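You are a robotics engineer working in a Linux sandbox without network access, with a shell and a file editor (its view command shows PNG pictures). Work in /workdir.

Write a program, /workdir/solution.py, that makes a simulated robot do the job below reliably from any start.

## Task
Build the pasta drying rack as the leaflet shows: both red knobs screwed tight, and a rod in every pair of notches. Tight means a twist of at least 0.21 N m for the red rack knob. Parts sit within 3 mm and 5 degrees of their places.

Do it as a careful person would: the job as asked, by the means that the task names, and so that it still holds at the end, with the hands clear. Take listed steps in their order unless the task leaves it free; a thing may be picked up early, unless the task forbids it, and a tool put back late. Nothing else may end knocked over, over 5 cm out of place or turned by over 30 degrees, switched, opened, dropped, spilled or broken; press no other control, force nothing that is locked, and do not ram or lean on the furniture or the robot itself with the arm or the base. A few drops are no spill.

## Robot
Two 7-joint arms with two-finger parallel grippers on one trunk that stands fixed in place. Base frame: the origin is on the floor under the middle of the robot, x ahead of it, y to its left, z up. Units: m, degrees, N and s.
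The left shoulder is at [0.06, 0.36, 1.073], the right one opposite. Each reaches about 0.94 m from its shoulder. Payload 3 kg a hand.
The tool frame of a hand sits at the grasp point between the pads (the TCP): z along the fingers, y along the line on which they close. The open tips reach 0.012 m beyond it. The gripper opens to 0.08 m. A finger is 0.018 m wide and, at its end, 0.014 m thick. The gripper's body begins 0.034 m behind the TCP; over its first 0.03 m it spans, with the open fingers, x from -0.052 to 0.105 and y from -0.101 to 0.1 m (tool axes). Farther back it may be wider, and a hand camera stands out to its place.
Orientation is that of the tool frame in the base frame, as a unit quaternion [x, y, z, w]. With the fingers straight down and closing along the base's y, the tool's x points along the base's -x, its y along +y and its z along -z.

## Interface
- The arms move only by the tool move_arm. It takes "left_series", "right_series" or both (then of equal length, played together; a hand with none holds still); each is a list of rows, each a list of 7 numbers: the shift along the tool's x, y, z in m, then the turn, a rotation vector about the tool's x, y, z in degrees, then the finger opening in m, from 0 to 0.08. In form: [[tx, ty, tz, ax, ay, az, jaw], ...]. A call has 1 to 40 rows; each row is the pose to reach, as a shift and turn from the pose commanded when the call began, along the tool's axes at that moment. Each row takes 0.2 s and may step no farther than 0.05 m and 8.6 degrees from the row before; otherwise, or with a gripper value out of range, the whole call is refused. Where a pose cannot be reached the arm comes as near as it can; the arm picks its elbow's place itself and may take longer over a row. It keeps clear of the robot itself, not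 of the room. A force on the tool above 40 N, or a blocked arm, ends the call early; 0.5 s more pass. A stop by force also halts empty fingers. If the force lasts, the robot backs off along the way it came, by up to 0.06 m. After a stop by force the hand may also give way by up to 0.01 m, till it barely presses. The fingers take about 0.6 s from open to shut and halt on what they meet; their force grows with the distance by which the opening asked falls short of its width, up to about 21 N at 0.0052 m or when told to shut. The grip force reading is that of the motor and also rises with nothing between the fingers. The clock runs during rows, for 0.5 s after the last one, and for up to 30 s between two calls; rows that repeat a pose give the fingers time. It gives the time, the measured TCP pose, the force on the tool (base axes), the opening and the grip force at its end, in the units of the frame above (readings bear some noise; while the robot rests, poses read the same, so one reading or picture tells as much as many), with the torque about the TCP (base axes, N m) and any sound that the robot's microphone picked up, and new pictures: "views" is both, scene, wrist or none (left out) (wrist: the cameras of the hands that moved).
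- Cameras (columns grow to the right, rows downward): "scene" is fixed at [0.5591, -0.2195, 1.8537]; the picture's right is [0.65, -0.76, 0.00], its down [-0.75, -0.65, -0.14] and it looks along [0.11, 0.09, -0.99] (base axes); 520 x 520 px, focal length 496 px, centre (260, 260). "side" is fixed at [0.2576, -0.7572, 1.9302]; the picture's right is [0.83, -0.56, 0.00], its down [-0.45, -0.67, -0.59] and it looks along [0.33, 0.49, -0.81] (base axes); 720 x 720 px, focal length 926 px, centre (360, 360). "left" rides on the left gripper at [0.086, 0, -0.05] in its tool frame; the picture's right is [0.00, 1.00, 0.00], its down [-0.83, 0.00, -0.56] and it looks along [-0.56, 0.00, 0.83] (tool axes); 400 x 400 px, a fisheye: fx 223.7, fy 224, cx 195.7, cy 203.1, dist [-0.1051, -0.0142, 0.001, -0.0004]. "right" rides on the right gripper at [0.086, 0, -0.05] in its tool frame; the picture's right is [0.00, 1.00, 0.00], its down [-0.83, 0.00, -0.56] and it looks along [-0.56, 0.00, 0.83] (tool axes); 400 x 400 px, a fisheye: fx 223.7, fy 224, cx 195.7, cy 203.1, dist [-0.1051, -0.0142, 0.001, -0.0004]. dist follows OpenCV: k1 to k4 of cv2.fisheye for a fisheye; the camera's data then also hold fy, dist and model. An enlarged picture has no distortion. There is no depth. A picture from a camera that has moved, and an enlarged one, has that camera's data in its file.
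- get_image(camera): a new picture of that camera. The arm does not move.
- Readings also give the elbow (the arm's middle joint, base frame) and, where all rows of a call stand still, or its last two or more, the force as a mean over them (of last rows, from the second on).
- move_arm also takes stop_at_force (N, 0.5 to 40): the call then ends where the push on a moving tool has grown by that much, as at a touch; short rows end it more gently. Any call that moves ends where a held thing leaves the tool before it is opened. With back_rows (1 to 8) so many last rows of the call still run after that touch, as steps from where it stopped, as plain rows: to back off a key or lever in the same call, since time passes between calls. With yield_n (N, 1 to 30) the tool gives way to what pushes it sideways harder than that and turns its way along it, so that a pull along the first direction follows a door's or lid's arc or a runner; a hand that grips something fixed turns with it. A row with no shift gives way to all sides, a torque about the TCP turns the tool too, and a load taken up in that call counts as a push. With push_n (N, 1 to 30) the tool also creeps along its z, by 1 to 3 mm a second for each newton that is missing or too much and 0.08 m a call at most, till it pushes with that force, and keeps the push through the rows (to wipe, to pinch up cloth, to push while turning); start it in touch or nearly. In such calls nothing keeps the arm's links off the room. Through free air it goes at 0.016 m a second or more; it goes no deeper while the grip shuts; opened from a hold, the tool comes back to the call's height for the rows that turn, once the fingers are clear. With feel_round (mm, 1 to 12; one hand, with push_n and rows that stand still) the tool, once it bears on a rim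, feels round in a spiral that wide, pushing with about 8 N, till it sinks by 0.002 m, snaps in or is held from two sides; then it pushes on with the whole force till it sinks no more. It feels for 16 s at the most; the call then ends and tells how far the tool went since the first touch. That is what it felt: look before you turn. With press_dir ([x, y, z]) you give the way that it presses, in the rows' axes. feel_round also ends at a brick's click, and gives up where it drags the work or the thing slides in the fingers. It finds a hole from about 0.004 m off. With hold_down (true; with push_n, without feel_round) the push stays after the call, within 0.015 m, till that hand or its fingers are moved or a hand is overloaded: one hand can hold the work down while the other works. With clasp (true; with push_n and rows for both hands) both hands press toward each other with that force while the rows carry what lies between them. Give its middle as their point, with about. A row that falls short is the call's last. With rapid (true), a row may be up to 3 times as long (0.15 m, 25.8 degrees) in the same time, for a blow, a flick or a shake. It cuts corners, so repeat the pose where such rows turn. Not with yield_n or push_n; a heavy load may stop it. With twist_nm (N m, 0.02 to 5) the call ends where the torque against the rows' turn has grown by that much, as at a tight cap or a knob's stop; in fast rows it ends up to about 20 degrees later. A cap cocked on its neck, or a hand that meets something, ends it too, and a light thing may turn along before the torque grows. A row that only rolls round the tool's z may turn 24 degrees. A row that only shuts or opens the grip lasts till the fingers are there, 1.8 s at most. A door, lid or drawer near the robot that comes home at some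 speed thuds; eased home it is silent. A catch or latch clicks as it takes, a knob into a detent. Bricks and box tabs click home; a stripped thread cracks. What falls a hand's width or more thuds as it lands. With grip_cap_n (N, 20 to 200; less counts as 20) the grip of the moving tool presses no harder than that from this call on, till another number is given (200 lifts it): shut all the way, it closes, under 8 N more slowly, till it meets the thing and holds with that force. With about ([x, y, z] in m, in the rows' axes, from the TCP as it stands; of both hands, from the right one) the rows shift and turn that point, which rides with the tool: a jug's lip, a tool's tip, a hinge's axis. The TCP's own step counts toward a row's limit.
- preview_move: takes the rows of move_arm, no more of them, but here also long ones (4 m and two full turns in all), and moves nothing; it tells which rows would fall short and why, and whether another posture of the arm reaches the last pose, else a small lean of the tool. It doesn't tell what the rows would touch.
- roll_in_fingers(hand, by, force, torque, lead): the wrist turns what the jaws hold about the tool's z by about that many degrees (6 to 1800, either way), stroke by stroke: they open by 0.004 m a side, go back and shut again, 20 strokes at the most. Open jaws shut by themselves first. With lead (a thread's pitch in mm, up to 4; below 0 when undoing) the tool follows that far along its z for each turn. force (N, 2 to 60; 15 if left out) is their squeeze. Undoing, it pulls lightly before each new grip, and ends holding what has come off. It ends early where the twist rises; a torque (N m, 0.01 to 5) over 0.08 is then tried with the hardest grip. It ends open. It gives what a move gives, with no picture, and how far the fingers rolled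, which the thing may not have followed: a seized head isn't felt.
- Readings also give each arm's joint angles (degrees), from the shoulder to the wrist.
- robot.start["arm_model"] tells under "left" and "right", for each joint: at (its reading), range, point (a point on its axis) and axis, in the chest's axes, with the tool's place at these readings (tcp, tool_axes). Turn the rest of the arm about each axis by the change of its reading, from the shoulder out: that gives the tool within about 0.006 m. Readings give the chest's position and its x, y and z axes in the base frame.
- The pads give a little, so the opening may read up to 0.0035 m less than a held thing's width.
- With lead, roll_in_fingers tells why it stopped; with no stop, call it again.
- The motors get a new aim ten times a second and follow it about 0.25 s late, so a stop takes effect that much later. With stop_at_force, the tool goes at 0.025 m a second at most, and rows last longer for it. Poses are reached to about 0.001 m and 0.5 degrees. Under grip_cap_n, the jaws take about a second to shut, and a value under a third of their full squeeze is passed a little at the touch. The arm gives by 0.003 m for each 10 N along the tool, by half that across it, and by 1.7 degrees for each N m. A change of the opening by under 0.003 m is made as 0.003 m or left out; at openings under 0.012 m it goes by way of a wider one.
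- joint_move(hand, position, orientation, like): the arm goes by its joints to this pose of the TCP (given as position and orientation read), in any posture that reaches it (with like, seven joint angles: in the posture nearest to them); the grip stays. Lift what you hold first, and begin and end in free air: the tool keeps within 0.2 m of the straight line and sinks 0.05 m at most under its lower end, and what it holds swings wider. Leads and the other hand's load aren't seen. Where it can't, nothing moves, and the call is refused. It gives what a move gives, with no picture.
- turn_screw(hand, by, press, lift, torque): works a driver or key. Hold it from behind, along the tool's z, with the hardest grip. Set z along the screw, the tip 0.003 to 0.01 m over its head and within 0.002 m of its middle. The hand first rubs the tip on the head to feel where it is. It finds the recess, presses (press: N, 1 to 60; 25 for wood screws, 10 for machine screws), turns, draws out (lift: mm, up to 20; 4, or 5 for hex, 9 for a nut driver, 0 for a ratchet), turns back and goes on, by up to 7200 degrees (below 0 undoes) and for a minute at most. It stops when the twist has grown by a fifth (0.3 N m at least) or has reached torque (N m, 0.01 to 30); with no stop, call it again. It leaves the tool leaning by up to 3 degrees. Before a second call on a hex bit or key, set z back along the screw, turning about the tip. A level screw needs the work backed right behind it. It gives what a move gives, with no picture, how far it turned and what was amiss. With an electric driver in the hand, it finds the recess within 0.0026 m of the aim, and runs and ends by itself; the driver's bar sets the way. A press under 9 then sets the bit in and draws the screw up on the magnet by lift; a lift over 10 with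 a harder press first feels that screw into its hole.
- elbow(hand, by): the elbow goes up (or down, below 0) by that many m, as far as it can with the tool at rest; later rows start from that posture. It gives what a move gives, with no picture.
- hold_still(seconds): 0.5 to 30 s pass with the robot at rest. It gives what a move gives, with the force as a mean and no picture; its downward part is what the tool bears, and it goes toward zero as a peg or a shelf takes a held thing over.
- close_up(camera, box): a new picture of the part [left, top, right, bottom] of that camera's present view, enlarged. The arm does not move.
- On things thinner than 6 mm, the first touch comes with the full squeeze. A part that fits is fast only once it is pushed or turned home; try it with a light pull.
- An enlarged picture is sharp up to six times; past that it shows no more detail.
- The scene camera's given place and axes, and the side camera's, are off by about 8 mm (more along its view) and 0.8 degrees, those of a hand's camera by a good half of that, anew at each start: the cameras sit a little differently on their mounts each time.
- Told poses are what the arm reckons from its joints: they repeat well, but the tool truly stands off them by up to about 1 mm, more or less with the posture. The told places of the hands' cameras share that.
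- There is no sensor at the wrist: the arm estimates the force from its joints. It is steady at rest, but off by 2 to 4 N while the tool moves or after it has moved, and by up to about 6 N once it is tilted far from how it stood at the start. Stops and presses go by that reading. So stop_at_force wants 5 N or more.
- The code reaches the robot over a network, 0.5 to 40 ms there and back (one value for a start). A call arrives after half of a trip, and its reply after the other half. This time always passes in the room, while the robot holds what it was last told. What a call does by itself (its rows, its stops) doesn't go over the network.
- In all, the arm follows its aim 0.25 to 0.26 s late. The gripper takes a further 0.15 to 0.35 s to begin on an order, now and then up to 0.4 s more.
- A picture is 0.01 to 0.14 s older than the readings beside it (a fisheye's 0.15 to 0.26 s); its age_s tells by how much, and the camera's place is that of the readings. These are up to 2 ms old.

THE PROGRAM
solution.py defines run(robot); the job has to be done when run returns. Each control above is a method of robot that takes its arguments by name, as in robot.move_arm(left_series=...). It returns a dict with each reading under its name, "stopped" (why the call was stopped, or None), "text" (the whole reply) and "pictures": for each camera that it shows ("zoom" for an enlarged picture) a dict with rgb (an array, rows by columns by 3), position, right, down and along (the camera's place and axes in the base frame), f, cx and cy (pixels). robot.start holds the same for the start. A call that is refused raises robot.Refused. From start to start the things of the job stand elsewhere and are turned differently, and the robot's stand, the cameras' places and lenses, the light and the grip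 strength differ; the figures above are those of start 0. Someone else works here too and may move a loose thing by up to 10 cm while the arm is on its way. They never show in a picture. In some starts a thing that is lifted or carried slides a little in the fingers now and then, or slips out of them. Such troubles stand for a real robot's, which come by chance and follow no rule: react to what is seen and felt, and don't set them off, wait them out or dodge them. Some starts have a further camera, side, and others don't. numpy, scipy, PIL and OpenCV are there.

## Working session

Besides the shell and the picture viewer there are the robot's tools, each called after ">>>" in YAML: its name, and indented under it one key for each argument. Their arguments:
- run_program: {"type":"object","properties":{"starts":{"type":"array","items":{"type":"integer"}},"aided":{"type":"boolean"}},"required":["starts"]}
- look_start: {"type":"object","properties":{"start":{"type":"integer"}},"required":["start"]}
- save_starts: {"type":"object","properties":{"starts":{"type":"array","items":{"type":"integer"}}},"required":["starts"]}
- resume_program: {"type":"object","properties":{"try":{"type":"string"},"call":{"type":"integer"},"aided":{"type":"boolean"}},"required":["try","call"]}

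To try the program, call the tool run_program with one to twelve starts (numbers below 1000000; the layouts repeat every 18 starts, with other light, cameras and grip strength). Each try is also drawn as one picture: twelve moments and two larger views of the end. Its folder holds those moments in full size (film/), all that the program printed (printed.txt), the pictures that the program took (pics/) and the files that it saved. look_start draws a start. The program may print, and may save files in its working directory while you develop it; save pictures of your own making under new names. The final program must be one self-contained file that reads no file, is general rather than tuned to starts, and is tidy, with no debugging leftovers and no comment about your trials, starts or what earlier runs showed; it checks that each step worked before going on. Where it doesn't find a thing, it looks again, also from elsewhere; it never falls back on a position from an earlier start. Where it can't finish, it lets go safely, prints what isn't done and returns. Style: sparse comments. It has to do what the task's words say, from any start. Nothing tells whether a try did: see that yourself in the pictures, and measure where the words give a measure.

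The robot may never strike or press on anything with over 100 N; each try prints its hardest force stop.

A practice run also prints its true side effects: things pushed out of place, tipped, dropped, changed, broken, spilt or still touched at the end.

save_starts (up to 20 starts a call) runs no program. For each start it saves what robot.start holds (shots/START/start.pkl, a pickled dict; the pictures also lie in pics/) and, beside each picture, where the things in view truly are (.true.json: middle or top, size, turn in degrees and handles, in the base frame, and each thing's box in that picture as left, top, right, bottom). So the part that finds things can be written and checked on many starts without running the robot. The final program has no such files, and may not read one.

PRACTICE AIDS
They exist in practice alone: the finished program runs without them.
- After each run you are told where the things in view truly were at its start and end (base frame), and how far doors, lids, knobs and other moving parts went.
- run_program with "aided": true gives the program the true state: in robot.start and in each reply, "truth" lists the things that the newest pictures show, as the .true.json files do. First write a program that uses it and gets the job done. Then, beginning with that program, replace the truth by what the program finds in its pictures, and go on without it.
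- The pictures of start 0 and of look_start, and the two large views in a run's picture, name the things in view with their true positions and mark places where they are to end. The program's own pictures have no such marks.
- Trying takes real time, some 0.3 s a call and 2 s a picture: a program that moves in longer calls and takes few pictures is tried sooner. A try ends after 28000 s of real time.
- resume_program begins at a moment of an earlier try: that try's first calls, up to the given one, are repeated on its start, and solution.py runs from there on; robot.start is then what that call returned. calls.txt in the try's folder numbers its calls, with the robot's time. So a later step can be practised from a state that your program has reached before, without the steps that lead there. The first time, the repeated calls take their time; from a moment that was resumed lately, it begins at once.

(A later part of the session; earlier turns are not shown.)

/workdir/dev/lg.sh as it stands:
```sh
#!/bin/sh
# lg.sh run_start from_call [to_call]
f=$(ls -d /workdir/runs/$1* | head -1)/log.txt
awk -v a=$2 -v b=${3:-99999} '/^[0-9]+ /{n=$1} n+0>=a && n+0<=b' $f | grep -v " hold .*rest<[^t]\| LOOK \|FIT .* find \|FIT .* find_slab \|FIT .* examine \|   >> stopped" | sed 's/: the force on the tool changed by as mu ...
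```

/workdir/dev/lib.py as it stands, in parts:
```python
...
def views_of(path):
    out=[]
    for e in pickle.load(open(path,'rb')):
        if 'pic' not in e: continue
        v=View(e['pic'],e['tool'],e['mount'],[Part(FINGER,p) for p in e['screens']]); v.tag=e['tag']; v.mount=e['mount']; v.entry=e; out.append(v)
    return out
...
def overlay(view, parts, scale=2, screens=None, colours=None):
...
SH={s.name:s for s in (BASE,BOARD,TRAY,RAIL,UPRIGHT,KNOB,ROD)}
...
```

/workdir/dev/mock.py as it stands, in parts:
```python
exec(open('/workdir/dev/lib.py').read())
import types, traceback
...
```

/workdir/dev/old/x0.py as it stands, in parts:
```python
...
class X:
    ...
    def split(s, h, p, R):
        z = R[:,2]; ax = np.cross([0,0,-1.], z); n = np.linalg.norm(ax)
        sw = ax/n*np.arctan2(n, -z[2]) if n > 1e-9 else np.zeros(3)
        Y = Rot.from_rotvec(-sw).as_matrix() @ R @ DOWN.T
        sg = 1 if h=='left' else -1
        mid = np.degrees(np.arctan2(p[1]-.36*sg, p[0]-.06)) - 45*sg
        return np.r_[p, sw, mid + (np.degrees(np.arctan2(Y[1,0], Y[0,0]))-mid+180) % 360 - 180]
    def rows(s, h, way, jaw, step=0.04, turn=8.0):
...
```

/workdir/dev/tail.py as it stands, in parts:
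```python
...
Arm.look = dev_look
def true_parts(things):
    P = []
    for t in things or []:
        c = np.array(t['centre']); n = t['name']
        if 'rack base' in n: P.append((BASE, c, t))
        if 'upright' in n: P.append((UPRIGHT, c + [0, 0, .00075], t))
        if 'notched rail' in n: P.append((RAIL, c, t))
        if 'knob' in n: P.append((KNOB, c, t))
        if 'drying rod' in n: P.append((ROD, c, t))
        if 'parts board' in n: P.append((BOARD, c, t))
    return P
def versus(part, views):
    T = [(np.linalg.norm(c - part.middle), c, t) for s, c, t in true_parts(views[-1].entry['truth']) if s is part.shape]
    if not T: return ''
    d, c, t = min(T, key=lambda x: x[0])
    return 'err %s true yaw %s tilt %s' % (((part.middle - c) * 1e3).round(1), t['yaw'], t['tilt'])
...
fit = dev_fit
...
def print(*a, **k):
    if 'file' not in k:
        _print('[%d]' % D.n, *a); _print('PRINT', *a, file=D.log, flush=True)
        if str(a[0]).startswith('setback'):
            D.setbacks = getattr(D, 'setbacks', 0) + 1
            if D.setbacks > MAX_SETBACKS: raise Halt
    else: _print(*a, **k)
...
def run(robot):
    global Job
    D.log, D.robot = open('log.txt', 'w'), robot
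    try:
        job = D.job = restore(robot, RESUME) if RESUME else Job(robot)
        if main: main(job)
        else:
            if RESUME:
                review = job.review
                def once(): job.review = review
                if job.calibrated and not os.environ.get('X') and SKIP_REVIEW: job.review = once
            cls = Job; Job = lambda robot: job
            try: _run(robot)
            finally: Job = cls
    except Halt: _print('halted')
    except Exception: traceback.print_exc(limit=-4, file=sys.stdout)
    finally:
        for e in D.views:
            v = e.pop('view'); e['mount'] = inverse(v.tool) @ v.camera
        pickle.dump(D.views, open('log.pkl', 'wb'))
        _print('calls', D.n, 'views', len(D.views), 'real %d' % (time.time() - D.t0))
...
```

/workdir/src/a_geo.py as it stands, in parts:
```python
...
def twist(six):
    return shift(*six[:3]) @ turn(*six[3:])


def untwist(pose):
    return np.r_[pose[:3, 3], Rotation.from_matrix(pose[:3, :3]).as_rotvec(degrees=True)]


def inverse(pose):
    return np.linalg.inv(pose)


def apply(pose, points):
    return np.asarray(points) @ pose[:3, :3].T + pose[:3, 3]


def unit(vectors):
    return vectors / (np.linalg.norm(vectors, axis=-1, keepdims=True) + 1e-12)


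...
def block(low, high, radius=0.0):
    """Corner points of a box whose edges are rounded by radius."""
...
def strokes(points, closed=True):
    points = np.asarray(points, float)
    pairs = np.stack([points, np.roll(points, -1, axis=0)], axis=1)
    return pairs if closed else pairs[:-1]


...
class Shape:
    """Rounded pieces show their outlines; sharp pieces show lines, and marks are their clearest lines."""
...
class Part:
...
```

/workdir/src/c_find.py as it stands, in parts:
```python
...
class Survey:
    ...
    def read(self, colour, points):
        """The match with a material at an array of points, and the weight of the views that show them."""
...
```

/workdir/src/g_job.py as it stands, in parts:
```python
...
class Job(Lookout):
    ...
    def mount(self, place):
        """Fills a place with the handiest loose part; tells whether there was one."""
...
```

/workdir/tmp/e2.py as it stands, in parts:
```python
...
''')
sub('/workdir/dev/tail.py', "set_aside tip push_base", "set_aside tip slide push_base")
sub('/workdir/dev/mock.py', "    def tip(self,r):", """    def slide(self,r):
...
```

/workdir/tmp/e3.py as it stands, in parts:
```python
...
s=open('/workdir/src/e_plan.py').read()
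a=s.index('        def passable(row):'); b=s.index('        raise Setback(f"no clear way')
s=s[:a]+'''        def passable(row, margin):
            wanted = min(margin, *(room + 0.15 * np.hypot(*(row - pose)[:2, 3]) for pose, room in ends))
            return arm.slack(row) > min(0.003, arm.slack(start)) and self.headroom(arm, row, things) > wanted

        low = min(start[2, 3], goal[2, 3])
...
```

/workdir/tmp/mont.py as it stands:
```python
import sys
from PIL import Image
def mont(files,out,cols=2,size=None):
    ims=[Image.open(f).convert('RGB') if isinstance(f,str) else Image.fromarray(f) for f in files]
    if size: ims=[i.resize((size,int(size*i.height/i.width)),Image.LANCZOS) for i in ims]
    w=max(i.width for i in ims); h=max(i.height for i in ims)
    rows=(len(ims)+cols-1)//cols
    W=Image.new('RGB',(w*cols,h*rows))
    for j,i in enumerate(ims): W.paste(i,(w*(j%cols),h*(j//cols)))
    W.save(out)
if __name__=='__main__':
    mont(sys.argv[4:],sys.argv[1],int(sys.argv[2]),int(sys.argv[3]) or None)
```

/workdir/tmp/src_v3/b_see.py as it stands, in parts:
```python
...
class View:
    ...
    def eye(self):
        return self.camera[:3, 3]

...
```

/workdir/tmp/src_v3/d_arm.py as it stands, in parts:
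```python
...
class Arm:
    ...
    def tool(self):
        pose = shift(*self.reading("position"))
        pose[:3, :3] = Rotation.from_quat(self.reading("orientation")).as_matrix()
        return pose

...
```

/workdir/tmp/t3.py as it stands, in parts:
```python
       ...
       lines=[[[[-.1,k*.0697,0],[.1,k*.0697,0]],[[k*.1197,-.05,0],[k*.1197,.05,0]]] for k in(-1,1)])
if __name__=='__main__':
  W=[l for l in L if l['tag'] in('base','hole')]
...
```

```bash
cd /workdir; W=200 sh dev/lg.sh 037_start8 122 240 | sed 's/ q [-0-9 ]*$//' | grep -v "sweep\|THING rod" | cut -c1-180 | head -70; echo ...;  W=200 sh dev/lg.sh 037_start8 455 480 | sed 's/ q [-0-9 ]*$//' | grep -v "sweep\|THING rod" | cut -c1-180
```

```text
   FIT upright [25] confirm 0.88 mid [0.789  0.2565 0.8453] yaw3.3 tilt0.8 moved [ 1.  -2.8  0.4 -0.8  0.5  0.9] err [-1.  -4.5  1.6] true yaw -88.0 tilt 0
123 t211 L 4 settle<take  [0.7804 0.2571 0.9371] yaw3.5 sl20 F [1.0,-0.7,0.7] T [0.06,0.2,-0.03] gap 0.0362 0.0
124 t212 L 2 settle<take  [0.7797 0.2579 0.9381] yaw3.6 sl20 F [1.7,-0.4,0.9] T [0.03,0.18,-0.05] gap 0.0362 0.0
125 t213 L 2 settle<take  [0.7794 0.2563 0.9372] yaw3.6 sl20 F [1.6,0.2,0.5] T [-0.06,0.19,-0.08] gap 0.0362 0.2
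126 t214 L 2 settle<take  [0.7797 0.2579 0.937 ] yaw3.0 sl19 F [1.4,0.5,0.5] T [-0.1,0.19,-0.1] gap 0.0362 0.0
127 t215 L 6 take {'saf': 10} [0.7894 0.257  0.9115] yaw3.4 sl20 F [0.6,-0.4,1.2] T [-0.02,0.11,-0.03] gap 0.0362 0.2
128 t216 L 1 grip<take  [0.7895 0.2571 0.9115] yaw3.4 sl20 F [0.8,0.0,1.0] T [0.01,0.13,-0.02] gap 0.0213 45.3
129 t218 L 4 take  [0.7893 0.2569 0.9467] yaw3.4 sl20 F [0.2,0.3,0.2] T [-0.17,0.07,-0.16] gap 0.0216 0.1
130 t218 L 12 tr<carry<set_upright  [0.7895 0.2571 0.9588] yaw3.4 sl20 F [-0.9,-0.2,-0.6] T [-0.11,0.02,-0.01] gap 0.0043 45.2
   STOPPED: stopped in row 1 (left hand): the held thing left the tool
== SETBACK in mount stopped in row 1 (left hand): the held thing left the tool
== SETBACK in advance stopped in row 1 (left hand): the held thing left the tool
PRINT setback: stopped in row 1 (left hand): the held thing left the tool
== let_go call 130 real 215 []
131 t219 L 1 grip<let_go  [0.7893 0.257  0.9588] yaw3.4 sl20 F [-0.9,-0.3,0.0] T [-0.1,0.02,-0.02] gap 0.0154 0.0
132 t220 L 4 let_go  [0.7755 0.2566 0.9962] yaw3.4 sl20 F [0.9,0.0,0.1] T [-0.22,0.33,-0.13] gap 0.0154 0.0
== review call 132 real 218 []
158 t272 L 16 tr<view_of<examine  [0.6299 0.6195 1.0931] yaw-60.3 sl0 F [-1.0,-0.6,-1.0] T [-0.09,-0.03,-0.16] gap 0.0799 0.0
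159 t274 R 4 tr<view_of<examine  [ 0.728  -0.5934  1.0186] yaw59.7 sl17 F [1.0,2.2,-1.5] T [-0.03,0.19,0.32] gap 0.0799 0.1
162 t278 R 8 tr<view_of<examine  [ 0.6558 -0.331   0.9382] yaw60.1 sl17 F [2.2,0.1,-2.8] T [-0.05,0.27,0.18] gap 0.0799 0.1
165 t282 R 5 tr<view_of<examine  [ 0.842  -0.3743  0.928 ] yaw60.2 sl0 F [1.1,2.6,-1.0] T [-0.17,0.07,0.14] gap 0.0799 0.0
168 t285 R 6 tr<view_of<examine  [ 0.6907 -0.3342  0.9391] yaw90.1 sl17 F [1.0,2.1,-1.0] T [-0.07,0.08,0.19] gap 0.0799 0.0
171 t287 R 1 tr<view_of<examine  [ 0.7201 -0.3337  0.939 ] yaw90.0 sl17 F [0.6,-0.4,-2.4] T [0.05,0.08,0.17] gap 0.0799 0.1
174 t290 R 6 tr<view_of<examine  [ 0.5559 -0.4847  0.9268] yaw90.1 sl17 F [3.8,1.7,0.0] T [-0.08,0.46,0.02] gap 0.0799 0.1
177 t293 R 7 tr<view_of<examine  [ 0.747  -0.6807  0.9269] yaw60.2 sl17 F [1.3,2.7,-1.0] T [-0.27,0.3,0.34] gap 0.0799 0.1
180 t296 R 6 tr<view_of<examine  [ 0.631  -0.6197  1.0932] yaw59.9 sl0 F [1.0,0.0,-0.3] T [0.1,0.11,-0.04] gap 0.0799 0.0
181 t299 L 8 tr<view_of<examine  [0.7728 0.39   0.9507] yaw-89.9 sl17 F [0.7,-0.7,1.1] T [-0.15,0.23,-0.06] gap 0.0799 0.0
184 t302 L 8 tr<view_of<examine  [0.6316 0.6202 1.0931] yaw-60.0 sl0 F [0.6,-0.5,0.0] T [-0.02,0.19,-0.22] gap 0.0799 0.0
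185 t304 R 10 tr<view_of<examine  [ 0.804  -0.3318  0.9404] yaw59.7 sl17 F [1.4,-1.1,-1.5] T [0.11,0.25,0.23] gap 0.0799 0.0
188 t308 R 10 tr<view_of<examine  [ 0.6736 -0.6824  0.9319] yaw90.4 sl17 F [2.3,4.8,-1.7] T [-0.55,0.25,0.11] gap 0.0799 0.1
191 t311 R 6 tr<view_of<examine  [ 0.631  -0.6194  1.0922] yaw60.1 sl0 F [1.5,1.6,-0.4] T [-0.06,0.09,0.08] gap 0.0799 0.0
192 t314 L 9 tr<view_of<examine  [0.7648 0.3472 0.9495] yaw-60.0 sl17 F [0.8,0.2,0.5] T [-0.31,0.36,0.02] gap 0.0799 0.1
195 t317 L 5 tr<view_of<examine  [0.6482 0.25   0.8683] yaw-60.0 sl0 F [0.0,-0.1,0.8] T [-0.1,0.09,0.04] gap 0.0799 0.1
198 t321 L 8 tr<view_of<examine  [0.6631 0.5672 0.8475] yaw-30.3 sl0 F [-0.8,-1.2,0.9] T [0.12,0.13,-0.12] gap 0.0799 0.0
201 t332 L 7 tr<view_of<examine  [0.6295 0.6198 1.0931] yaw-59.9 sl0 F [0.2,0.0,-1.6] T [-0.15,0.3,-0.16] gap 0.0799 0.1
202 t335 R 12 tr<view_of<examine  [ 0.6033 -0.3178  0.9215] yaw-30.4 sl0 F [1.0,0.7,-0.8] T [-0.03,0.15,0.07] gap 0.0799 0.0
205 t338 R 4 tr<view_of<examine  [ 0.7417 -0.3116  0.939 ] yaw-30.1 sl17 F [0.9,0.3,0.2] T [0.13,0.1,0.22] gap 0.0799 0.0
208 t342 R 10 tr<view_of<examine  [ 0.8461 -0.3044  0.9389] yaw-90.0 sl17 F [-0.1,0.9,0.1] T [-0.18,-0.02,0.3] gap 0.0799 0.2
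211 t345 R 2 tr<view_of<examine  [ 0.788  -0.304   0.9393] yaw-89.9 sl17 F [-0.2,0.0,-1.2] T [-0.1,-0.09,0.18] gap 0.0799 0.1
214 t350 R 21 tr<view_of<examine  [ 0.6274 -0.619   1.0934] yaw59.9 sl0 F [1.4,1.5,-1.1] T [0.0,0.03,0.09] gap 0.0799 0.0
215 t352 L 6 tr<view_of<examine  [0.6864 0.4571 0.9328] yaw-60.0 sl17 F [0.1,-1.5,0.2] T [-0.19,0.31,-0.16] gap 0.0799 0.1
   table 0.7409
   THING base [0.7145 0.0668 0.7558] yaw35.3 tilt0.0
   THING parts board [0.7757 0.319  0.7532] yaw2.8 tilt0.0
   THING upright [0.8604 0.2672 0.845 ] yaw2.9 tilt0.1
   THING rail [0.7721 0.3304 0.7658] yaw3.2 tilt0.7
   THING knob [0.6511 0.2318 0.7681] yaw2.3 tilt0.1
   THING knob [0.6769 0.5527 0.7518] yaw1.6 tilt0.0
   THING upright [ 0.6561 -0.351   0.7562] yaw-173.0 tilt90.0
   THING rail [0.6893 0.4425 0.7497] yaw6.3 tilt1.3
== advance call 217 real 346 []
== push_base call 217 real 346 []
== mount call 217 real 346 ['place1']
218 t357 L 12 tr<take  [0.8356 0.2657 0.9772] yaw2.9 sl20 F [0.9,0.6,0.3] T [-0.14,0.3,-0.15] gap 0.0359 0.1
   FIT upright [51] confirm 0.83 mid [0.8622 0.2588 0.8447] yaw4.6 tilt0.5 moved [ 1.8 -8.3 -0.3 -0.3 -0.2  1.7] err [ 2.2 -4.2  1. ] true yaw -88.0 tilt 0
221 t360 L 4 settle<take  [0.8523 0.259  0.9364] yaw4.5 sl21 F [1.7,0.4,-0.2] T [-0.27,0.33,-0.05] gap 0.0359 0.1
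222 t361 L 2 settle<take  [0.8524 0.259  0.9365] yaw5.0 sl20 F [1.7,0.6,-0.7] T [-0.16,0.28,-0.09] gap 0.0359 0.0
223 t362 L 6 take {'saf': 10} [0.8619 0.2595 0.9109] yaw4.4 sl20 F [1.3,0.0,0.9] T [-0.13,0.21,0.14] gap 0.0359 0.1
224 t363 L 1 grip<take  [0.8619 0.2595 0.911 ] yaw4.4 sl20 F [1.4,0.6,0.8] T [-0.11,0.2,0.15] gap 0.0213 45.4
225 t365 L 4 take  [0.8615 0.2589 0.9458] yaw4.4 sl20 F [0.4,-0.5,-0.9] T [-0.22,0.18,-0.07] gap 0.0213 44.9
226 t368 L 12 tr<carry<set_upright  [0.7884 0.1188 0.9572] yaw-54.6 sl20 F [-0.5,-0.6,-1.4] T [0.04,0.16,-0.16] gap 0.0213 44.9
   FIT upright [52] check_load 0.79 mid [0.7865 0.1176 0.891 ] yaw-54.2 tilt2.0 moved [-2.1 -2.3  0.6 -0.1  2.  -0.2] err [-2.5 -4.4  1.2] true yaw -145.0 tilt 1
229 t370 L 3 settle<bring<set_upright  [0.7886 0.1221 0.9424] yaw-55.0 sl22 F [0.5,-0.5,-2.2] T [-0.1,0.08,0.18] gap 0.0213 45.2
   FIT upright [53,54] check_load 0.90 mid [0.788  0.1192 0.876 ] yaw-54.6 tilt0.6 moved [ 0.9 -0.4  0.7 -0.3 -0.3  0. ] err [-2.  -3.8  0.3] true yaw -145.0 tilt 2
   FIT base [53,54] check_target 0.88 mid [0.7144 0.0631 0.7558] yaw35.6 tilt0.0 moved [-0.2 -3.7 -0.  -0.   0.   0.2] err [-3.6 -4.9  0.8] true yaw -146.0 tilt 0
233 t372 L 2 settle<bring<insert<set_upright  [0.7886 0.1183 0.9399] yaw-54.9 sl22 F [0.5,-0.2,-1.8] T [-0.13,0.1,-0.03] gap 0.0213 45.3
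234 t373 L 2 settle<bring<insert<set_upright  [0.7887 0.1183 0.9395] yaw-54.9 sl22 F [0.1,-0.4,-1.7] T [-0.11,0.0,-0.06] gap 0.0213 45.1
235 t374 L 4 lower<insert<set_upright {'saf': 6} [0.7892 0.1181 0.9301] yaw-54.9 sl22 F [0.8,-0.3,-0.8] T [0.12,0.14,0.02] gap 0.0213 44.9
236 t376 L 6 lower<insert<set_upright {'saf': 10} [0.7902 0.1187 0.9185] yaw-54.8 sl22 F [-0.7,-1.1,8.0] T [-0.15,0.33,0.04] gap 0.0213 44.6
237 t378 L 1 grip<release<set_upright  [0.7901 0.1188 0.9185] yaw-54.9 sl22 F [-0.4,-1.0,0.4] T [-0.13,0.13,0.04] gap 0.0362 0.0
...
457 t748 L 9 tr<view_of<examine  [0.6626 0.5689 0.8471] yaw-30.2 sl0 F [1.0,0.1,-0.4] T [-0.16,0.24,-0.01] gap 0.0799 0.0
460 t758 L 7 tr<view_of<examine  [0.6384 0.3328 0.9538] yaw0.1 sl17 F [0.4,0.6,0.3] T [-0.18,0.07,-0.05] gap 0.0799 0.1
463 t762 L 10 tr<view_of<examine  [0.6293 0.6209 1.0925] yaw-60.1 sl0 F [0.2,0.0,0.2] T [-0.04,0.09,-0.14] gap 0.0799 0.1
464 t764 R 9 tr<view_of<examine  [ 0.6892 -0.3327  0.9401] yaw90.1 sl17 F [4.2,1.0,-1.6] T [-0.28,0.51,0.0] gap 0.0799 0.1
   table 0.7409
   THING base [0.7178 0.0658 0.7558] yaw35.6 tilt0.0
   THING parts board [0.7754 0.3183 0.7535] yaw2.6 tilt0.0
   THING upright [0.791  0.1182 0.851 ] yaw35.6 tilt0.0
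   THING rail [0.6885 0.4428 0.7493] yaw6.2 tilt0.6
   THING rail [0.7712 0.3308 0.7657] yaw3.1 tilt0.9
   THING knob [0.6523 0.2315 0.7685] yaw2.8 tilt0.4
   THING knob [0.6767 0.5528 0.7518] yaw0.4 tilt0.1
   THING upright [0.6452 0.328  0.7685] yaw-174.4 tilt90.0
== advance call 466 real 733 []
== push_base call 466 real 733 []
== mount call 466 real 733 ['place0']
467 t768 R 9 tr<take  [ 0.6291 -0.6203  1.0933] yaw60.1 sl0 F [2.3,1.3,-1.3] T [-0.1,0.22,0.07] gap 0.0799 0.0
468 t771 L 13 tr<take  [0.652  0.2137 0.8239] yaw-86.8 sl45 F [1.7,1.3,2.4] T [-0.54,0.27,-0.02] gap 0.0362 0.1
   FIT upright [122] confirm 0.57 mid [0.6436 0.3298 0.7685] yaw159.7 tilt90.0 moved [-1.6  1.8  0.   0.   0.  -1.8] err [-126.4  -40.2  -12.2] true yaw -88.0 tilt 101
471 t773 L 4 settle<take  [0.6456 0.244  0.794 ] yaw-88.8 sl45 F [2.0,1.3,2.8] T [-0.63,0.16,0.05] gap 0.0362 0.1
472 t774 L 2 settle<take  [0.6447 0.2447 0.7942] yaw-88.8 sl45 F [2.0,1.3,3.1] T [-0.56,0.16,0.0] gap 0.0362 0.1
473 t775 L 2 settle<take  [0.6456 0.2439 0.7945] yaw-89.4 sl45 F [2.1,1.5,3.2] T [-0.65,0.3,-0.02] gap 0.0362 0.0
474 t776 L 2 settle<take  [0.6455 0.2439 0.7943] yaw-88.9 sl45 F [2.3,1.4,3.3] T [-0.64,0.26,0.01] gap 0.0362 0.0
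475 t777 L 6 take {'saf': 10} [0.6443 0.2654 0.7744] yaw-88.8 sl45 F [2.0,1.6,3.3] T [-0.52,-0.01,0.27] gap 0.0362 0.1
476 t778 L 1 grip<take  [0.6452 0.2648 0.7746] yaw-88.8 sl45 F [2.0,1.4,3.3] T [-0.56,-0.04,0.22] gap 0.0 33.2
== SETBACK in mount the fingers missed the upright
== SETBACK in advance the fingers missed the upright
PRINT setback: the fingers missed the upright
```

View /workdir/runs/037_start8/film.png

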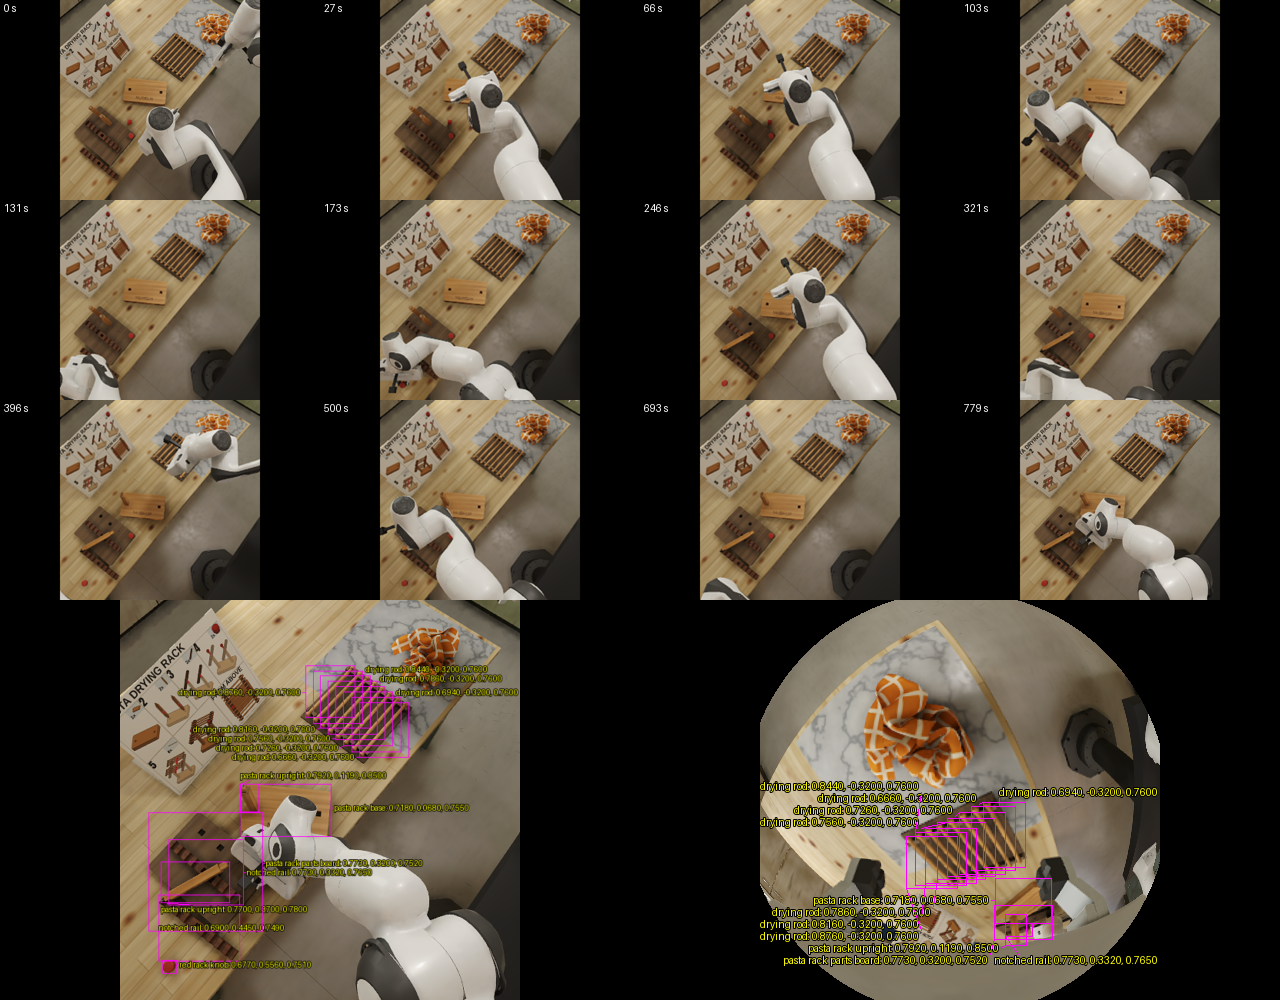

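```bash
cd /workdir; cat > tmp/c1.py <<'EOF'
exec(open('/workdir/dev/lib.py').read())
tail=open('/workdir/dev/tail.py').read(); exec(tail[tail.index('def true_parts'):tail.index('def versus')])
for run in sys.argv[1:]:
    V=views_of('/workdir/runs/%s/log.pkl'%run); rows={}
    for v in V:
        tag=v.tag.split()[1].split('<')[0]
        F=v.entry.get('fits',[])
        if not F or tag in ('sweep','calibrate'): continue
        n,p0,p,b=max(F,key=lambda f:f[3]); part=Part(SH[n],p)
        T=[c for s,c,t in true_parts(v.entry['truth']) if s.name==n]
        if not T or b<.7: continue
        c=min(T,key=lambda c:np.linalg.norm(c-part.middle)); e=(part.middle-c)*1e3
        if np.linalg.norm(e)<12: rows.setdefault((v.entry['side'],tag),[]).append(np.r_[e@v.tool[:3,:3],np.linalg.norm(c-v.eye)*1e3])
    print(run)
    for k,r in sorted(rows.items()):
        if len(r)>1: print('  ',k,len(r),np.mean(r,0).round(1),np.std(r,0).round(1)[:3])
    for side in 'left','right':
        M=[v.mount for v in V if v.entry['side']==side]
        M0=np.eye(4); M0[:3,3]=.086,0,-.05; M0[:3,:3]=Rotation.from_matrix(np.c_[[0,1,0],[-.83,0,-.56],[-.56,0,.83]]).as_matrix()
        print('  ',side,(untwist(inverse(M0)@M[-1])*[1e3,1e3,1e3,1,1,1]).round(2))
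EOF
python tmp/c1.py 037_start8 037_start9 037_start12 037_start15 036_start5 036_start11
```

```text
037_start8
   ('left', 'confirm') 4 [ -0.5  -3.7  -1.4 174.5] [1.1 0.8 0.7]
   ('left', 'put_down') 2 [-1.8 -2.9 -1.  98.7] [0.4 0.1 1.3]
   ('left', 'rack_view') 3 [ -0.8   1.9  -1.5 451. ] [0.2 0.5 0.1]
   ('left', 'set_upright') 2 [ -2.   -3.8   0.5 128.1] [0. 0. 0.]
   ('left', 'view_of') 25 [ -1.1  -2.3  -1.2 232.6] [0.6 0.8 0.4]
   ('right', 'view_of') 26 [  0.4   0.2  -1.3 273.6] [0.7 0.6 0.3]
   left [-8.39  4.9   0.3   0.15  0.61 -1.24]
   right [-4.88  3.88 -5.91 -0.21  0.46 -0.56]
037_start9
   ('left', 'carry') 4 [ -1.4  -0.8  -0.4 121.5] [0.8 0.4 0.5]
   ('left', 'confirm') 5 [ -0.1  -0.8  -0.9 160.7] [0.3 0.5 0.5]
   ('left', 'rack_view') 4 [  0.6  -0.1  -0.2 410.9] [0.1 0.6 0.5]
   ('left', 'set_rail') 2 [ -0.2  -0.7  -0.5 146.3] [0.  0.6 0.7]
   ('left', 'set_upright') 4 [ -1.1  -1.2   0.9 127.1] [0.3 0.5 0.3]
   ('left', 'view_of') 20 [  0.3  -0.2  -0.1 242.5] [0.6 0.5 1.2]
   ('right', 'view_of') 28 [  0.5   0.5  -3.2 275.2] [0.8 0.6 1.5]
   left [-3.32  0.91  2.03  0.25  0.78 -0.67]
   right [ 2.05  0.75  1.84 -0.31  0.27  0.43]
037_start12
   ('left', 'carry') 9 [  0.5  -0.3  -1.3 133.3] [1.8 0.2 0.6]
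   ('left', 'check_knob') 2 [ -0.4   0.4  -1.3 141.5] [0.7 0.2 0.4]
   ('left', 'confirm') 11 [ -0.2  -0.4  -1.2 164.5] [0.6 0.3 0.5]
   ('left', 'put_down') 5 [  0.1  -0.5  -1.1 105.7] [1.9 0.3 0.4]
   ('left', 'rack_view') 6 [  0.    0.3  -1.3 462.9] [0.2 0.4 0.2]
   ('left', 'set_knob') 3 [ -0.5  -0.5  -1.1 143.2] [0.2 0.  0.3]
   ('left', 'set_rail') 4 [ -0.3  -0.5  -0.9 153.5] [0.5 0.5 0.4]
   ('left', 'set_upright') 4 [  0.3   1.1  -1.2 226.9] [0.3 1.2 0.1]
   ('left', 'view_of') 12 [ -0.2  -0.5  -1.3 225.7] [0.8 0.5 0.8]
   ('right', 'carry') 9 [ 0.   0.8 -2.6 99.1] [0.7 0.6 0.9]
   ('right', 'confirm') 9 [  0.4  -0.2  -1.1 143.4] [0.3 3.1 0.8]
   ('right', 'rack_view') 10 [  1.4   1.   -0.4 458.5] [0.4 0.7 0.3]
   ('right', 'set_rod') 8 [-0.1  1.  -2.3 98.6] [0.6 0.5 0.4]
   left [-2.79 -0.13 -3.56 -0.34 -0.22  0.51]
   right [-2.9  -0.66  0.53 -0.09 -0.22  0.61]
037_start15
   ('left', 'carry') 7 [ -1.2   0.6   0.  148.3] [0.6 0.4 1.1]
   ('left', 'check_knob') 2 [ -0.    1.   -0.7 150.2] [0.  0.  0.2]
   ('left', 'confirm') 8 [ -0.9  -0.   -0.4 176.7] [0.5 0.6 0.4]
   ('left', 'put_down') 2 [ -2.2   0.5   0.6 114.5] [1.  0.2 1. ]
   ('left', 'rack_view') 6 [ -0.5   0.4  -1.1 402.7] [0.6 0.4 0.8]
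   ('left', 'set_knob') 2 [ -0.8   0.8  -0.9 112.2] [0.4 0.5 0.1]
   ('left', 'set_rail') 4 [ -0.8   0.4  -0.5 161.8] [0.4 0.2 0.5]
   ('left', 'set_upright') 4 [ -1.    1.2   0.3 199.3] [0.5 0.4 0.9]
   ('left', 'view_of') 17 [ -0.7   0.6  -0.9 263. ] [0.4 0.8 0.4]
   ('right', 'carry') 10 [ 0.5 -0.  -2.9 82.9] [0.5 0.5 2.3]
   ('right', 'confirm') 8 [  0.7   0.4  -1.5 138.4] [0.4 0.3 0.1]
   ('right', 'rack_view') 11 [ -0.1   0.7  -1.  442.7] [0.3 0.4 0.2]
   ('right', 'set_rod') 8 [ 0.4 -0.  -2.1 79.4] [0.5 0.5 1.9]
   ('right', 'view_of') 2 [ -0.2   0.3  -1.  331.7] [0.5 0.2 0.3]
   left [ -0.82   5.8  -12.01   0.04   0.01   0.59]
   right [-6.77  5.7   5.62 -0.34 -0.14 -0.43]
036_start5
   ('left', 'carry') 10 [ -0.1  -1.6  -0.8 111.3] [0.4 0.6 0.5]
   ('left', 'check_knob') 2 [ -0.1  -1.5  -1.  145.7] [0.5 0.4 0.5]
   ('left', 'rack_view') 4 [  0.4   0.2  -0.1 450.1] [0.3 0.1 0.2]
   ('left', 'set_knob') 2 [ -0.3  -1.7  -0.6 155.2] [0.2 0.5 0.7]
   ('left', 'set_rail') 4 [ -0.4  -1.   -0.6 149. ] [0.4 0.2 0.9]
   ('left', 'set_upright') 4 [  0.5  -1.6  -0.6 201.8] [0.2 0.3 0. ]
   ('left', 'take') 9 [  0.2  -1.3  -0.7 163.8] [0.8 0.4 1. ]
   ('left', 'view_of') 12 [  0.2  -1.5  -0.6 226.1] [0.4 0.3 0.4]
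   left [-5.39 -0.83 -0.37  0.08  0.4  -0.29]
   right [-2.09  3.86  1.51 -0.12  0.12 -0.52]
036_start11
   ('left', 'carry') 6 [  0.1   0.5   0.1 115. ] [0.5 0.4 0.5]
   ('left', 'check_knob') 2 [ -0.6   0.9  -0.3 141.3] [0.1 0.4 0.1]
   ('left', 'rack_view') 3 [ -0.5  -0.6  -0.5 417. ] [0.7 0.4 0.3]
   ('left', 'set_knob') 2 [ -0.5   0.7   0.3 124.7] [0.3 0.4 0.3]
   ('left', 'set_rail') 4 [  0.2   0.1   0.1 152.1] [0.2 0.3 0.5]
   ('left', 'set_upright') 4 [  0.6   1.5  -0.2 247.7] [0.6 0.1 0.2]
   ('left', 'take') 6 [  0.9   0.7  -0.5 171. ] [0.1 0.2 0.6]
   ('left', 'view_of') 11 [ -0.2  -0.   -0.5 293. ] [0.6 0.5 0.4]
   ('right', 'carry') 10 [-0.3  0.4 -1.6 88.3] [0.6 0.8 1.6]
   ('right', 'rack_view') 9 [ -0.6  -0.4  -0.4 450. ] [0.3 0.3 0.2]
   ('right', 'set_rod') 8 [-0.3  0.8 -0.7 97.6] [0.6 0.7 0.7]
   ('right', 'take') 8 [ -0.8   0.6  -0.9 144.1] [0.6 0.5 0.3]
   left [-0.53  2.15 -4.01  0.48 -0.28  0.19]
   right [-5.55  2.45 -5.56 -0.17 -0.29  0.29]
```

```bash
cd /workdir; python - <<'EOF'
exec(open('/workdir/dev/lib.py').read())
ims=[]
for run,sel in ('037_start8',[4,8]),('037_start15',[4,1]):
    V=views_of('/workdir/runs/%s/log.pkl'%run)
    for i in sel:
        v=V[i]; print(v.tag,v.rgb.shape,v.f)
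        ims.append(cv2.resize(v.rgb[v.rgb.shape[0]*5//8:],None,fx=1,fy=1,interpolation=cv2.INTER_CUBIC))
V=views_of('/workdir/runs/037_start15/log.pkl')
for v in [v for v in V if 'confirm' in v.tag][2:8:3]+[v for v in V if 'put_down' in v.tag][:2]: ims.append(v.rgb[v.rgb.shape[0]*3//8:])
mont(ims,'/workdir/tmp/a.png',2,800)
EOF
```

```text
4/19 sweep<review (400, 400, 3) 240.0
8/32 calibrate<review (400, 400, 3) 411.1
4/19 sweep<review (400, 400, 3) 240.0
1/9 sweep<review (400, 400, 3) 240.0
```

View /workdir/tmp/a.png

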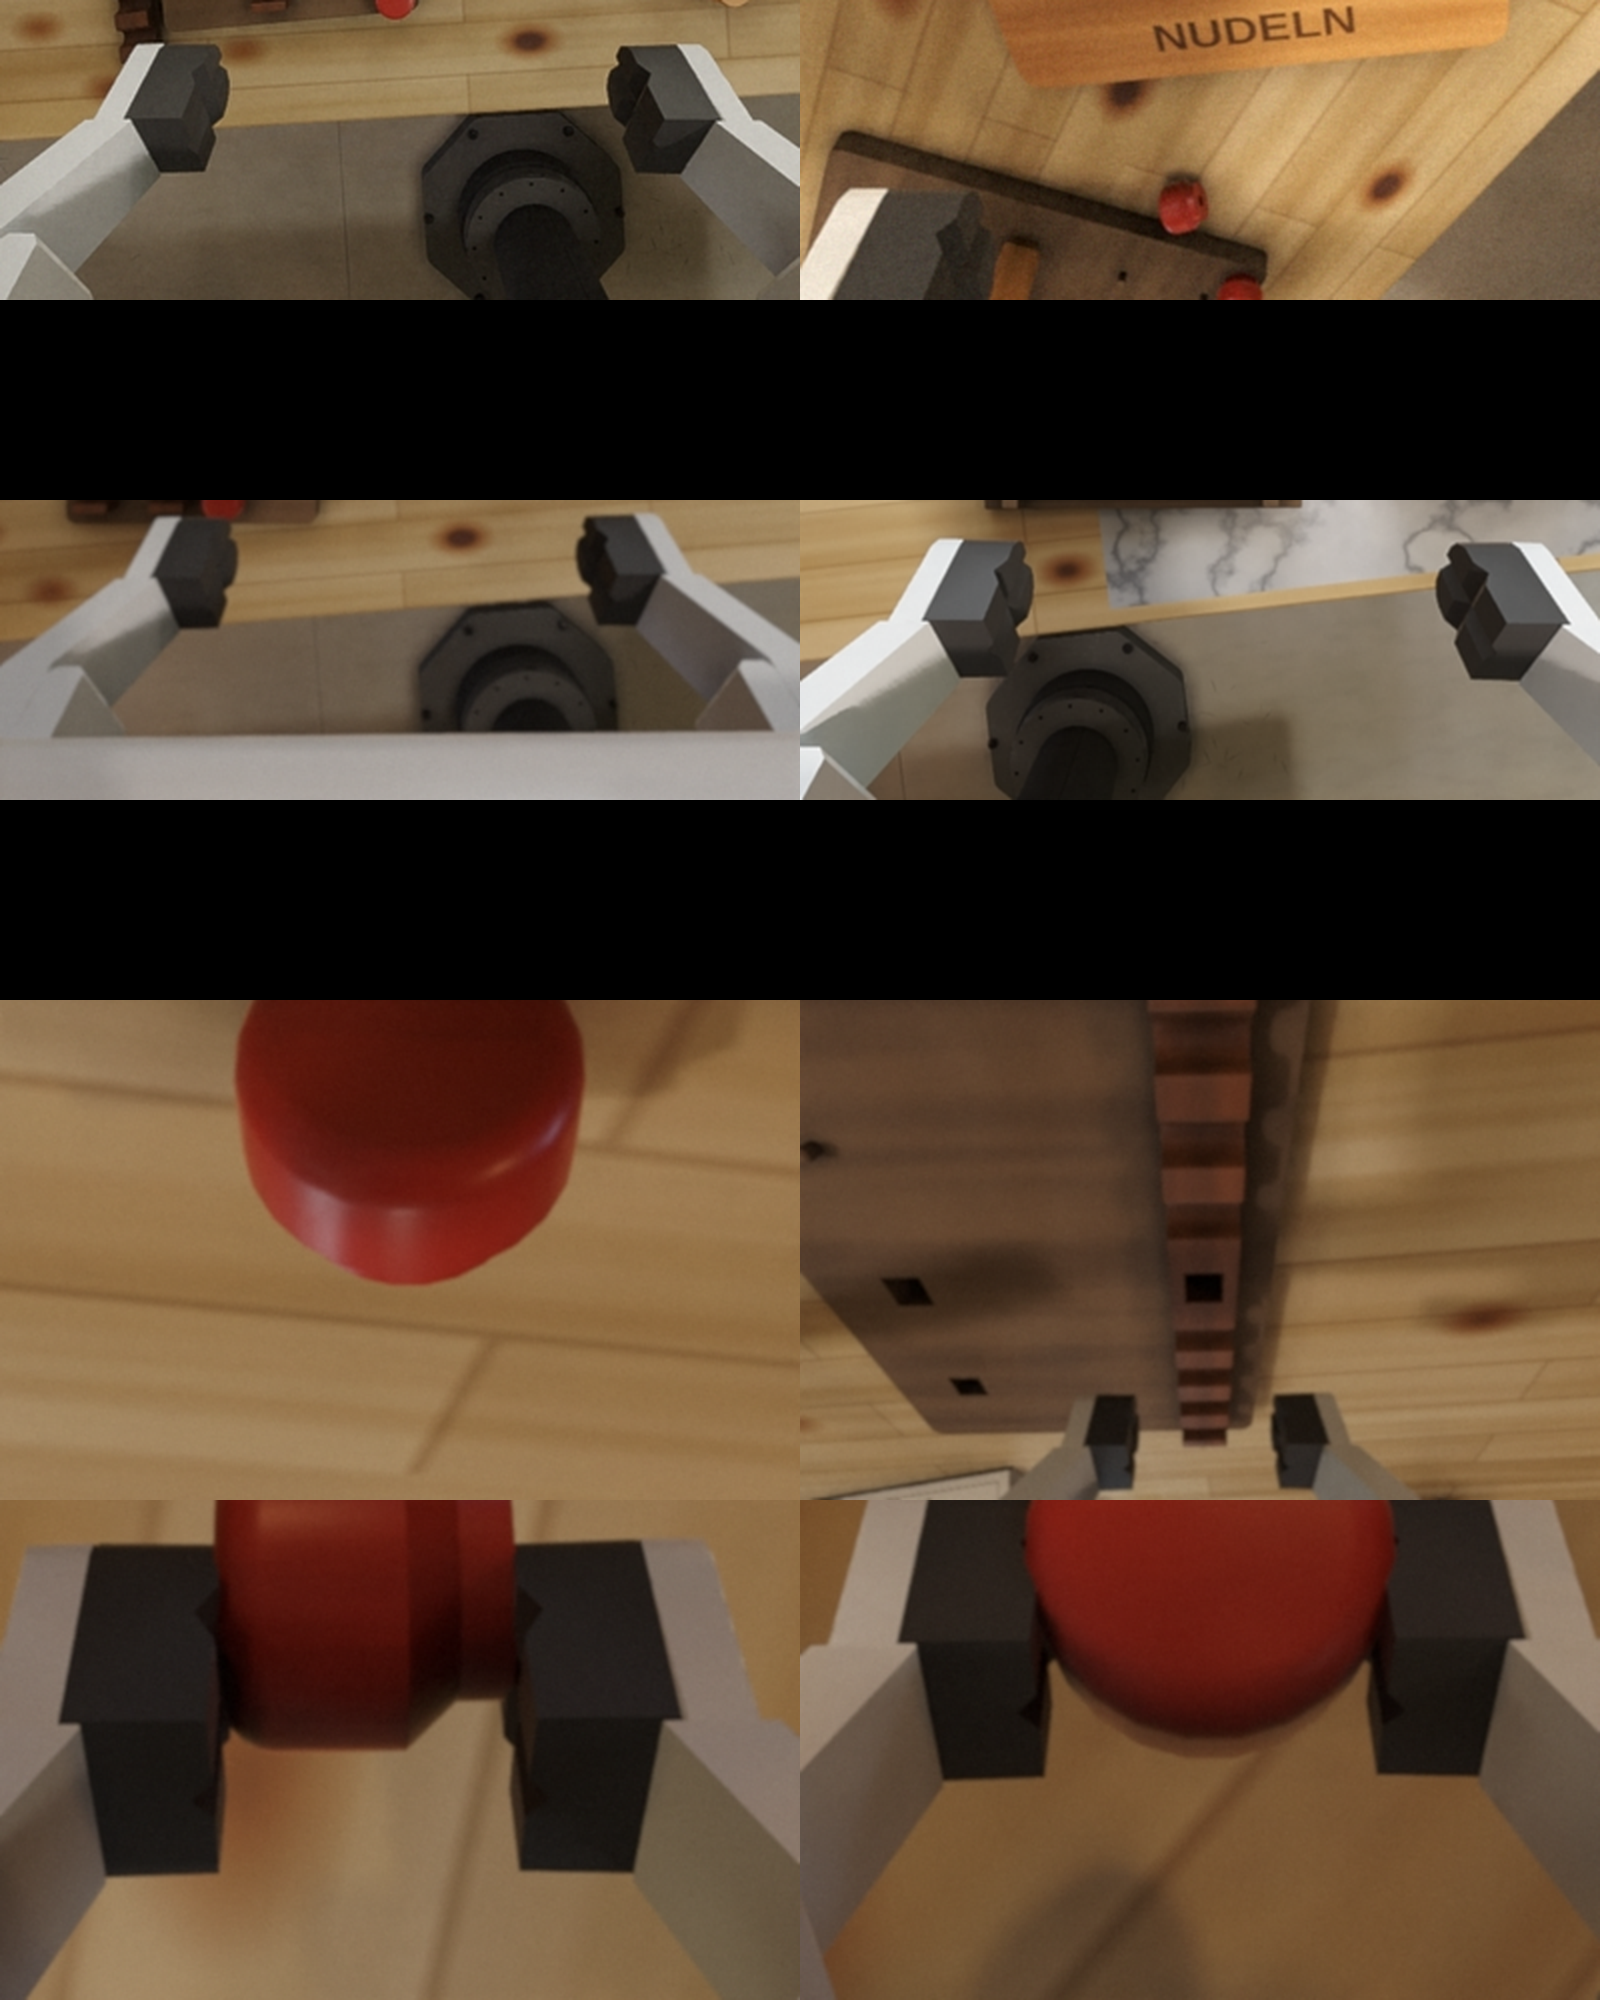

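```bash
cd /workdir; python - <<'EOF'
exec(open('/workdir/dev/lib.py').read())
V=views_of('/workdir/runs/037_start15/log.pkl')
v=[v for v in V if 'put_down' in v.tag][0]
gap=2*abs((inverse(v.tool)@v.screens[0].pose)[1,3]); print(gap,v.f)
def back(px,py,x=None,z=None):
    u=np.array([px/2,(py-1500)/2+150])-.25
    r=v.mount[:3,:3]@np.r_[u-v.centre,v.f]; e=v.mount[:3,3]
    t=(x-e[0])/r[0] if x is not None else (z-e[2])/r[2]
    return (e+t*r)*1e3
for n,p in dict(tipL=(93,1546),tipR=(640,1541),whiteL=(27,1548),whiteR=(706,1541),baseL=(62,1722),baseR=(681,1717),rearL=(82,1722),rearR=(661,1718),inL=(217,1721),inR=(521,1719)).items(): print(n,back(*p,x=.009).round(2))
z=back(82,1722,x=.009)[2]/1e3
for n,p in dict(botL=(107,1876),botR=(633,1870),binL=(218,1873),binR=(521,1869)).items(): print(n,back(*p,x=-.009).round(2),back(*p,z=z).round(2))
EOF
```

```text
0.021300000000000097 712.7
tipL [  9.   -19.34   8.82]
tipR [ 9.   20.49  8.75]
whiteL [  9.   -24.12   8.69]
whiteR [ 9.   25.29  8.69]
baseL [  9.   -19.25  -6.02]
baseR [ 9.   20.47 -6.13]
rearL [  9.   -17.96  -6.04]
rearR [ 9.   19.18 -6.19]
inL [ 9.   -9.29 -6.07]
inR [ 9.   10.21 -6.15]
botL [ -9.   -18.22  -5.77] [ -8.55 -18.14  -6.04]
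botR [-9.   19.35 -5.73] [-8.48 19.24 -6.04]
binL [ -9.   -10.3   -5.63] [ -8.31 -10.23  -6.04]
binR [-9.   11.37 -5.57] [-8.21 11.27 -6.04]
```

```bash
cd /workdir; cat > tmp/c2.py <<'EOF'
exec(open('/workdir/dev/lib.py').read())
tail=open('/workdir/dev/tail.py').read(); exec(tail[tail.index('def true_parts'):tail.index('def versus')])
MM=np.array([1e3,1e3,1e3,1,1,1])
def true_mount(V,side):
    D=[]
    for v in V:
        tag=v.tag.split()[1].split('<')[0]; F=v.entry.get('fits',[])
        if v.entry['side']!=side or tag in ('sweep','calibrate'): continue
        for n in {f[0] for f in F}:
            _,p0,p,b=max([f for f in F if f[0]==n],key=lambda f:f[3]); part=Part(SH[n],p)
            T=[c for s,c,t in true_parts(v.entry['truth']) if s.name==n]
            if not T or b<.72 or (n in('rod','rail','upright','base') and tag.startswith(('set_','carry','check'))): continue
            c=min(T,key=lambda c:np.linalg.norm(c-part.middle))
            if np.linalg.norm(part.middle-c)<.01: D.append((apply(inverse(v.camera),part.middle),apply(inverse(v.tool),c))); M=v.mount
    if len(D)<15: return None,None
    A,B=map(np.array,zip(*D))
    def res(c): 
        e=apply(inverse(M@twist(c/MM)),B); return np.r_[(np.cross(e,unit(A))*1e3).ravel(),c/[8,8,8,.8,.8,.8]]
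    r=least_squares(res,np.zeros(6),loss='soft_l1'); return M@twist(r.x/MM),r.x
def make_pads(g=.04):
    marks=[]
    for s in -1,1:
        marks+=[strokes(np.array([(.009,g+.001,.010),(.009,g+.0095,.010),(.009,g+.0095,-.005)])*(1,s,1),False),
                strokes(np.array([(.009,g+.0082,-.005),(-.009,g+.0082,-.005),(-.009,g+.001,-.005)])*(1,s,1),False)]
    return Shape('pads',None,sharp=[block((-.001,-.001,-.04),(.001,.001,-.038))],marks=marks)
if __name__=='__main__':
  R=[]; ims=[]
  for run in sys.argv[1:]:
    V=views_of('/workdir/runs/%s/log.pkl'%run)
    for side in 'left','right':
        M,c=true_mount(V,side)
        if M is None: continue
        out=[]
        for v in [v for v in V if v.entry['side']==side and 'sweep' in v.tag][:3]:
            v.camera=v.tool@M; g=abs((inverse(v.tool)@v.screens[0].pose)[1,3]); v.screens=[]
            p,b=fit(Part(make_pads(g),v.tool),[v],(.002,.002,.002,0,0,0),v.tool); out.append(np.r_[untwist(inverse(v.tool)@p.pose)[:3]*1e3,b])
        ims.append(overlay(v,[p],3)[750:1150,100:1100])
        print(run,side,'corr',c.round(2),'pads',np.mean(out,0).round(2),np.std(out,0).round(2)); R.append(np.mean(out,0))
  print(np.mean(R,0),np.std(R,0)); mont(ims[:4],'/workdir/tmp/a.png',2,800)
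EOF
python tmp/c2.py 037_start8 037_start9 037_start12 037_start15 036_start5 036_start11
```

```text
037_start8 left corr [ 5.73 -1.39  1.48  0.04 -0.9   1.05] pads [-1.04  0.8   0.31  0.94] [0.05 0.01 0.06 0.03]
037_start8 right corr [ 1.16  1.4  -0.1   0.37 -0.3   0.08] pads [-0.46  0.13 -2.2   0.67] [0.04 0.02 0.02 0.03]
037_start9 left corr [ 1.16 -0.3   0.34 -0.06 -0.22  0.65] pads [-0.57 -0.37 -1.04  0.9 ] [0.03 0.03 0.07 0.07]
037_start9 right corr [-1.09 -2.15  3.47 -0.17  0.12  0.04] pads [-1.09 -0.71  1.77  0.96] [0.01 0.04 0.04 0.04]
037_start12 left corr [ 0.45 -0.86  0.81  0.01 -0.06 -0.37] pads [-0.18  0.34 -0.79  0.95] [0.02 0.03 0.02 0.02]
037_start12 right corr [-0.41 -1.38  2.76 -0.26 -0.05 -0.48] pads [-1.85  1.01  0.55  0.87] [0.03 0.02 0.03 0.07]
037_start15 left corr [-0.69 -0.67  0.68  0.07  0.03 -0.26] pads [-0.59  0.13  0.36  0.85] [0.08 0.   0.07 0.03]
037_start15 right corr [-0.18 -0.08  1.24  0.09 -0.04  0.11] pads [-0.85 -0.02 -0.85  0.94] [0.04 0.04 0.08 0.03]
036_start5 left corr [ 2.53 -0.75  0.6  -0.16 -0.33  0.46] pads [-0.21  0.37 -0.93  1.  ] [0.01 0.03 0.03 0.  ]
036_start11 left corr [-1.35  0.37 -0.36  0.14  0.25 -0.55] pads [-0.11  0.65 -1.43  0.98] [0.02 0.03 0.05 0.02]
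036_start11 right corr [-0.76 -0.95  0.19 -0.06  0.16 -0.28] pads [-0.03  0.41 -0.11  0.99] [0.03 0.02 0.04 0.  ]
[-0.6356  0.2493 -0.3969  0.9136] [0.5172 0.4766 1.0498 0.0892]
```

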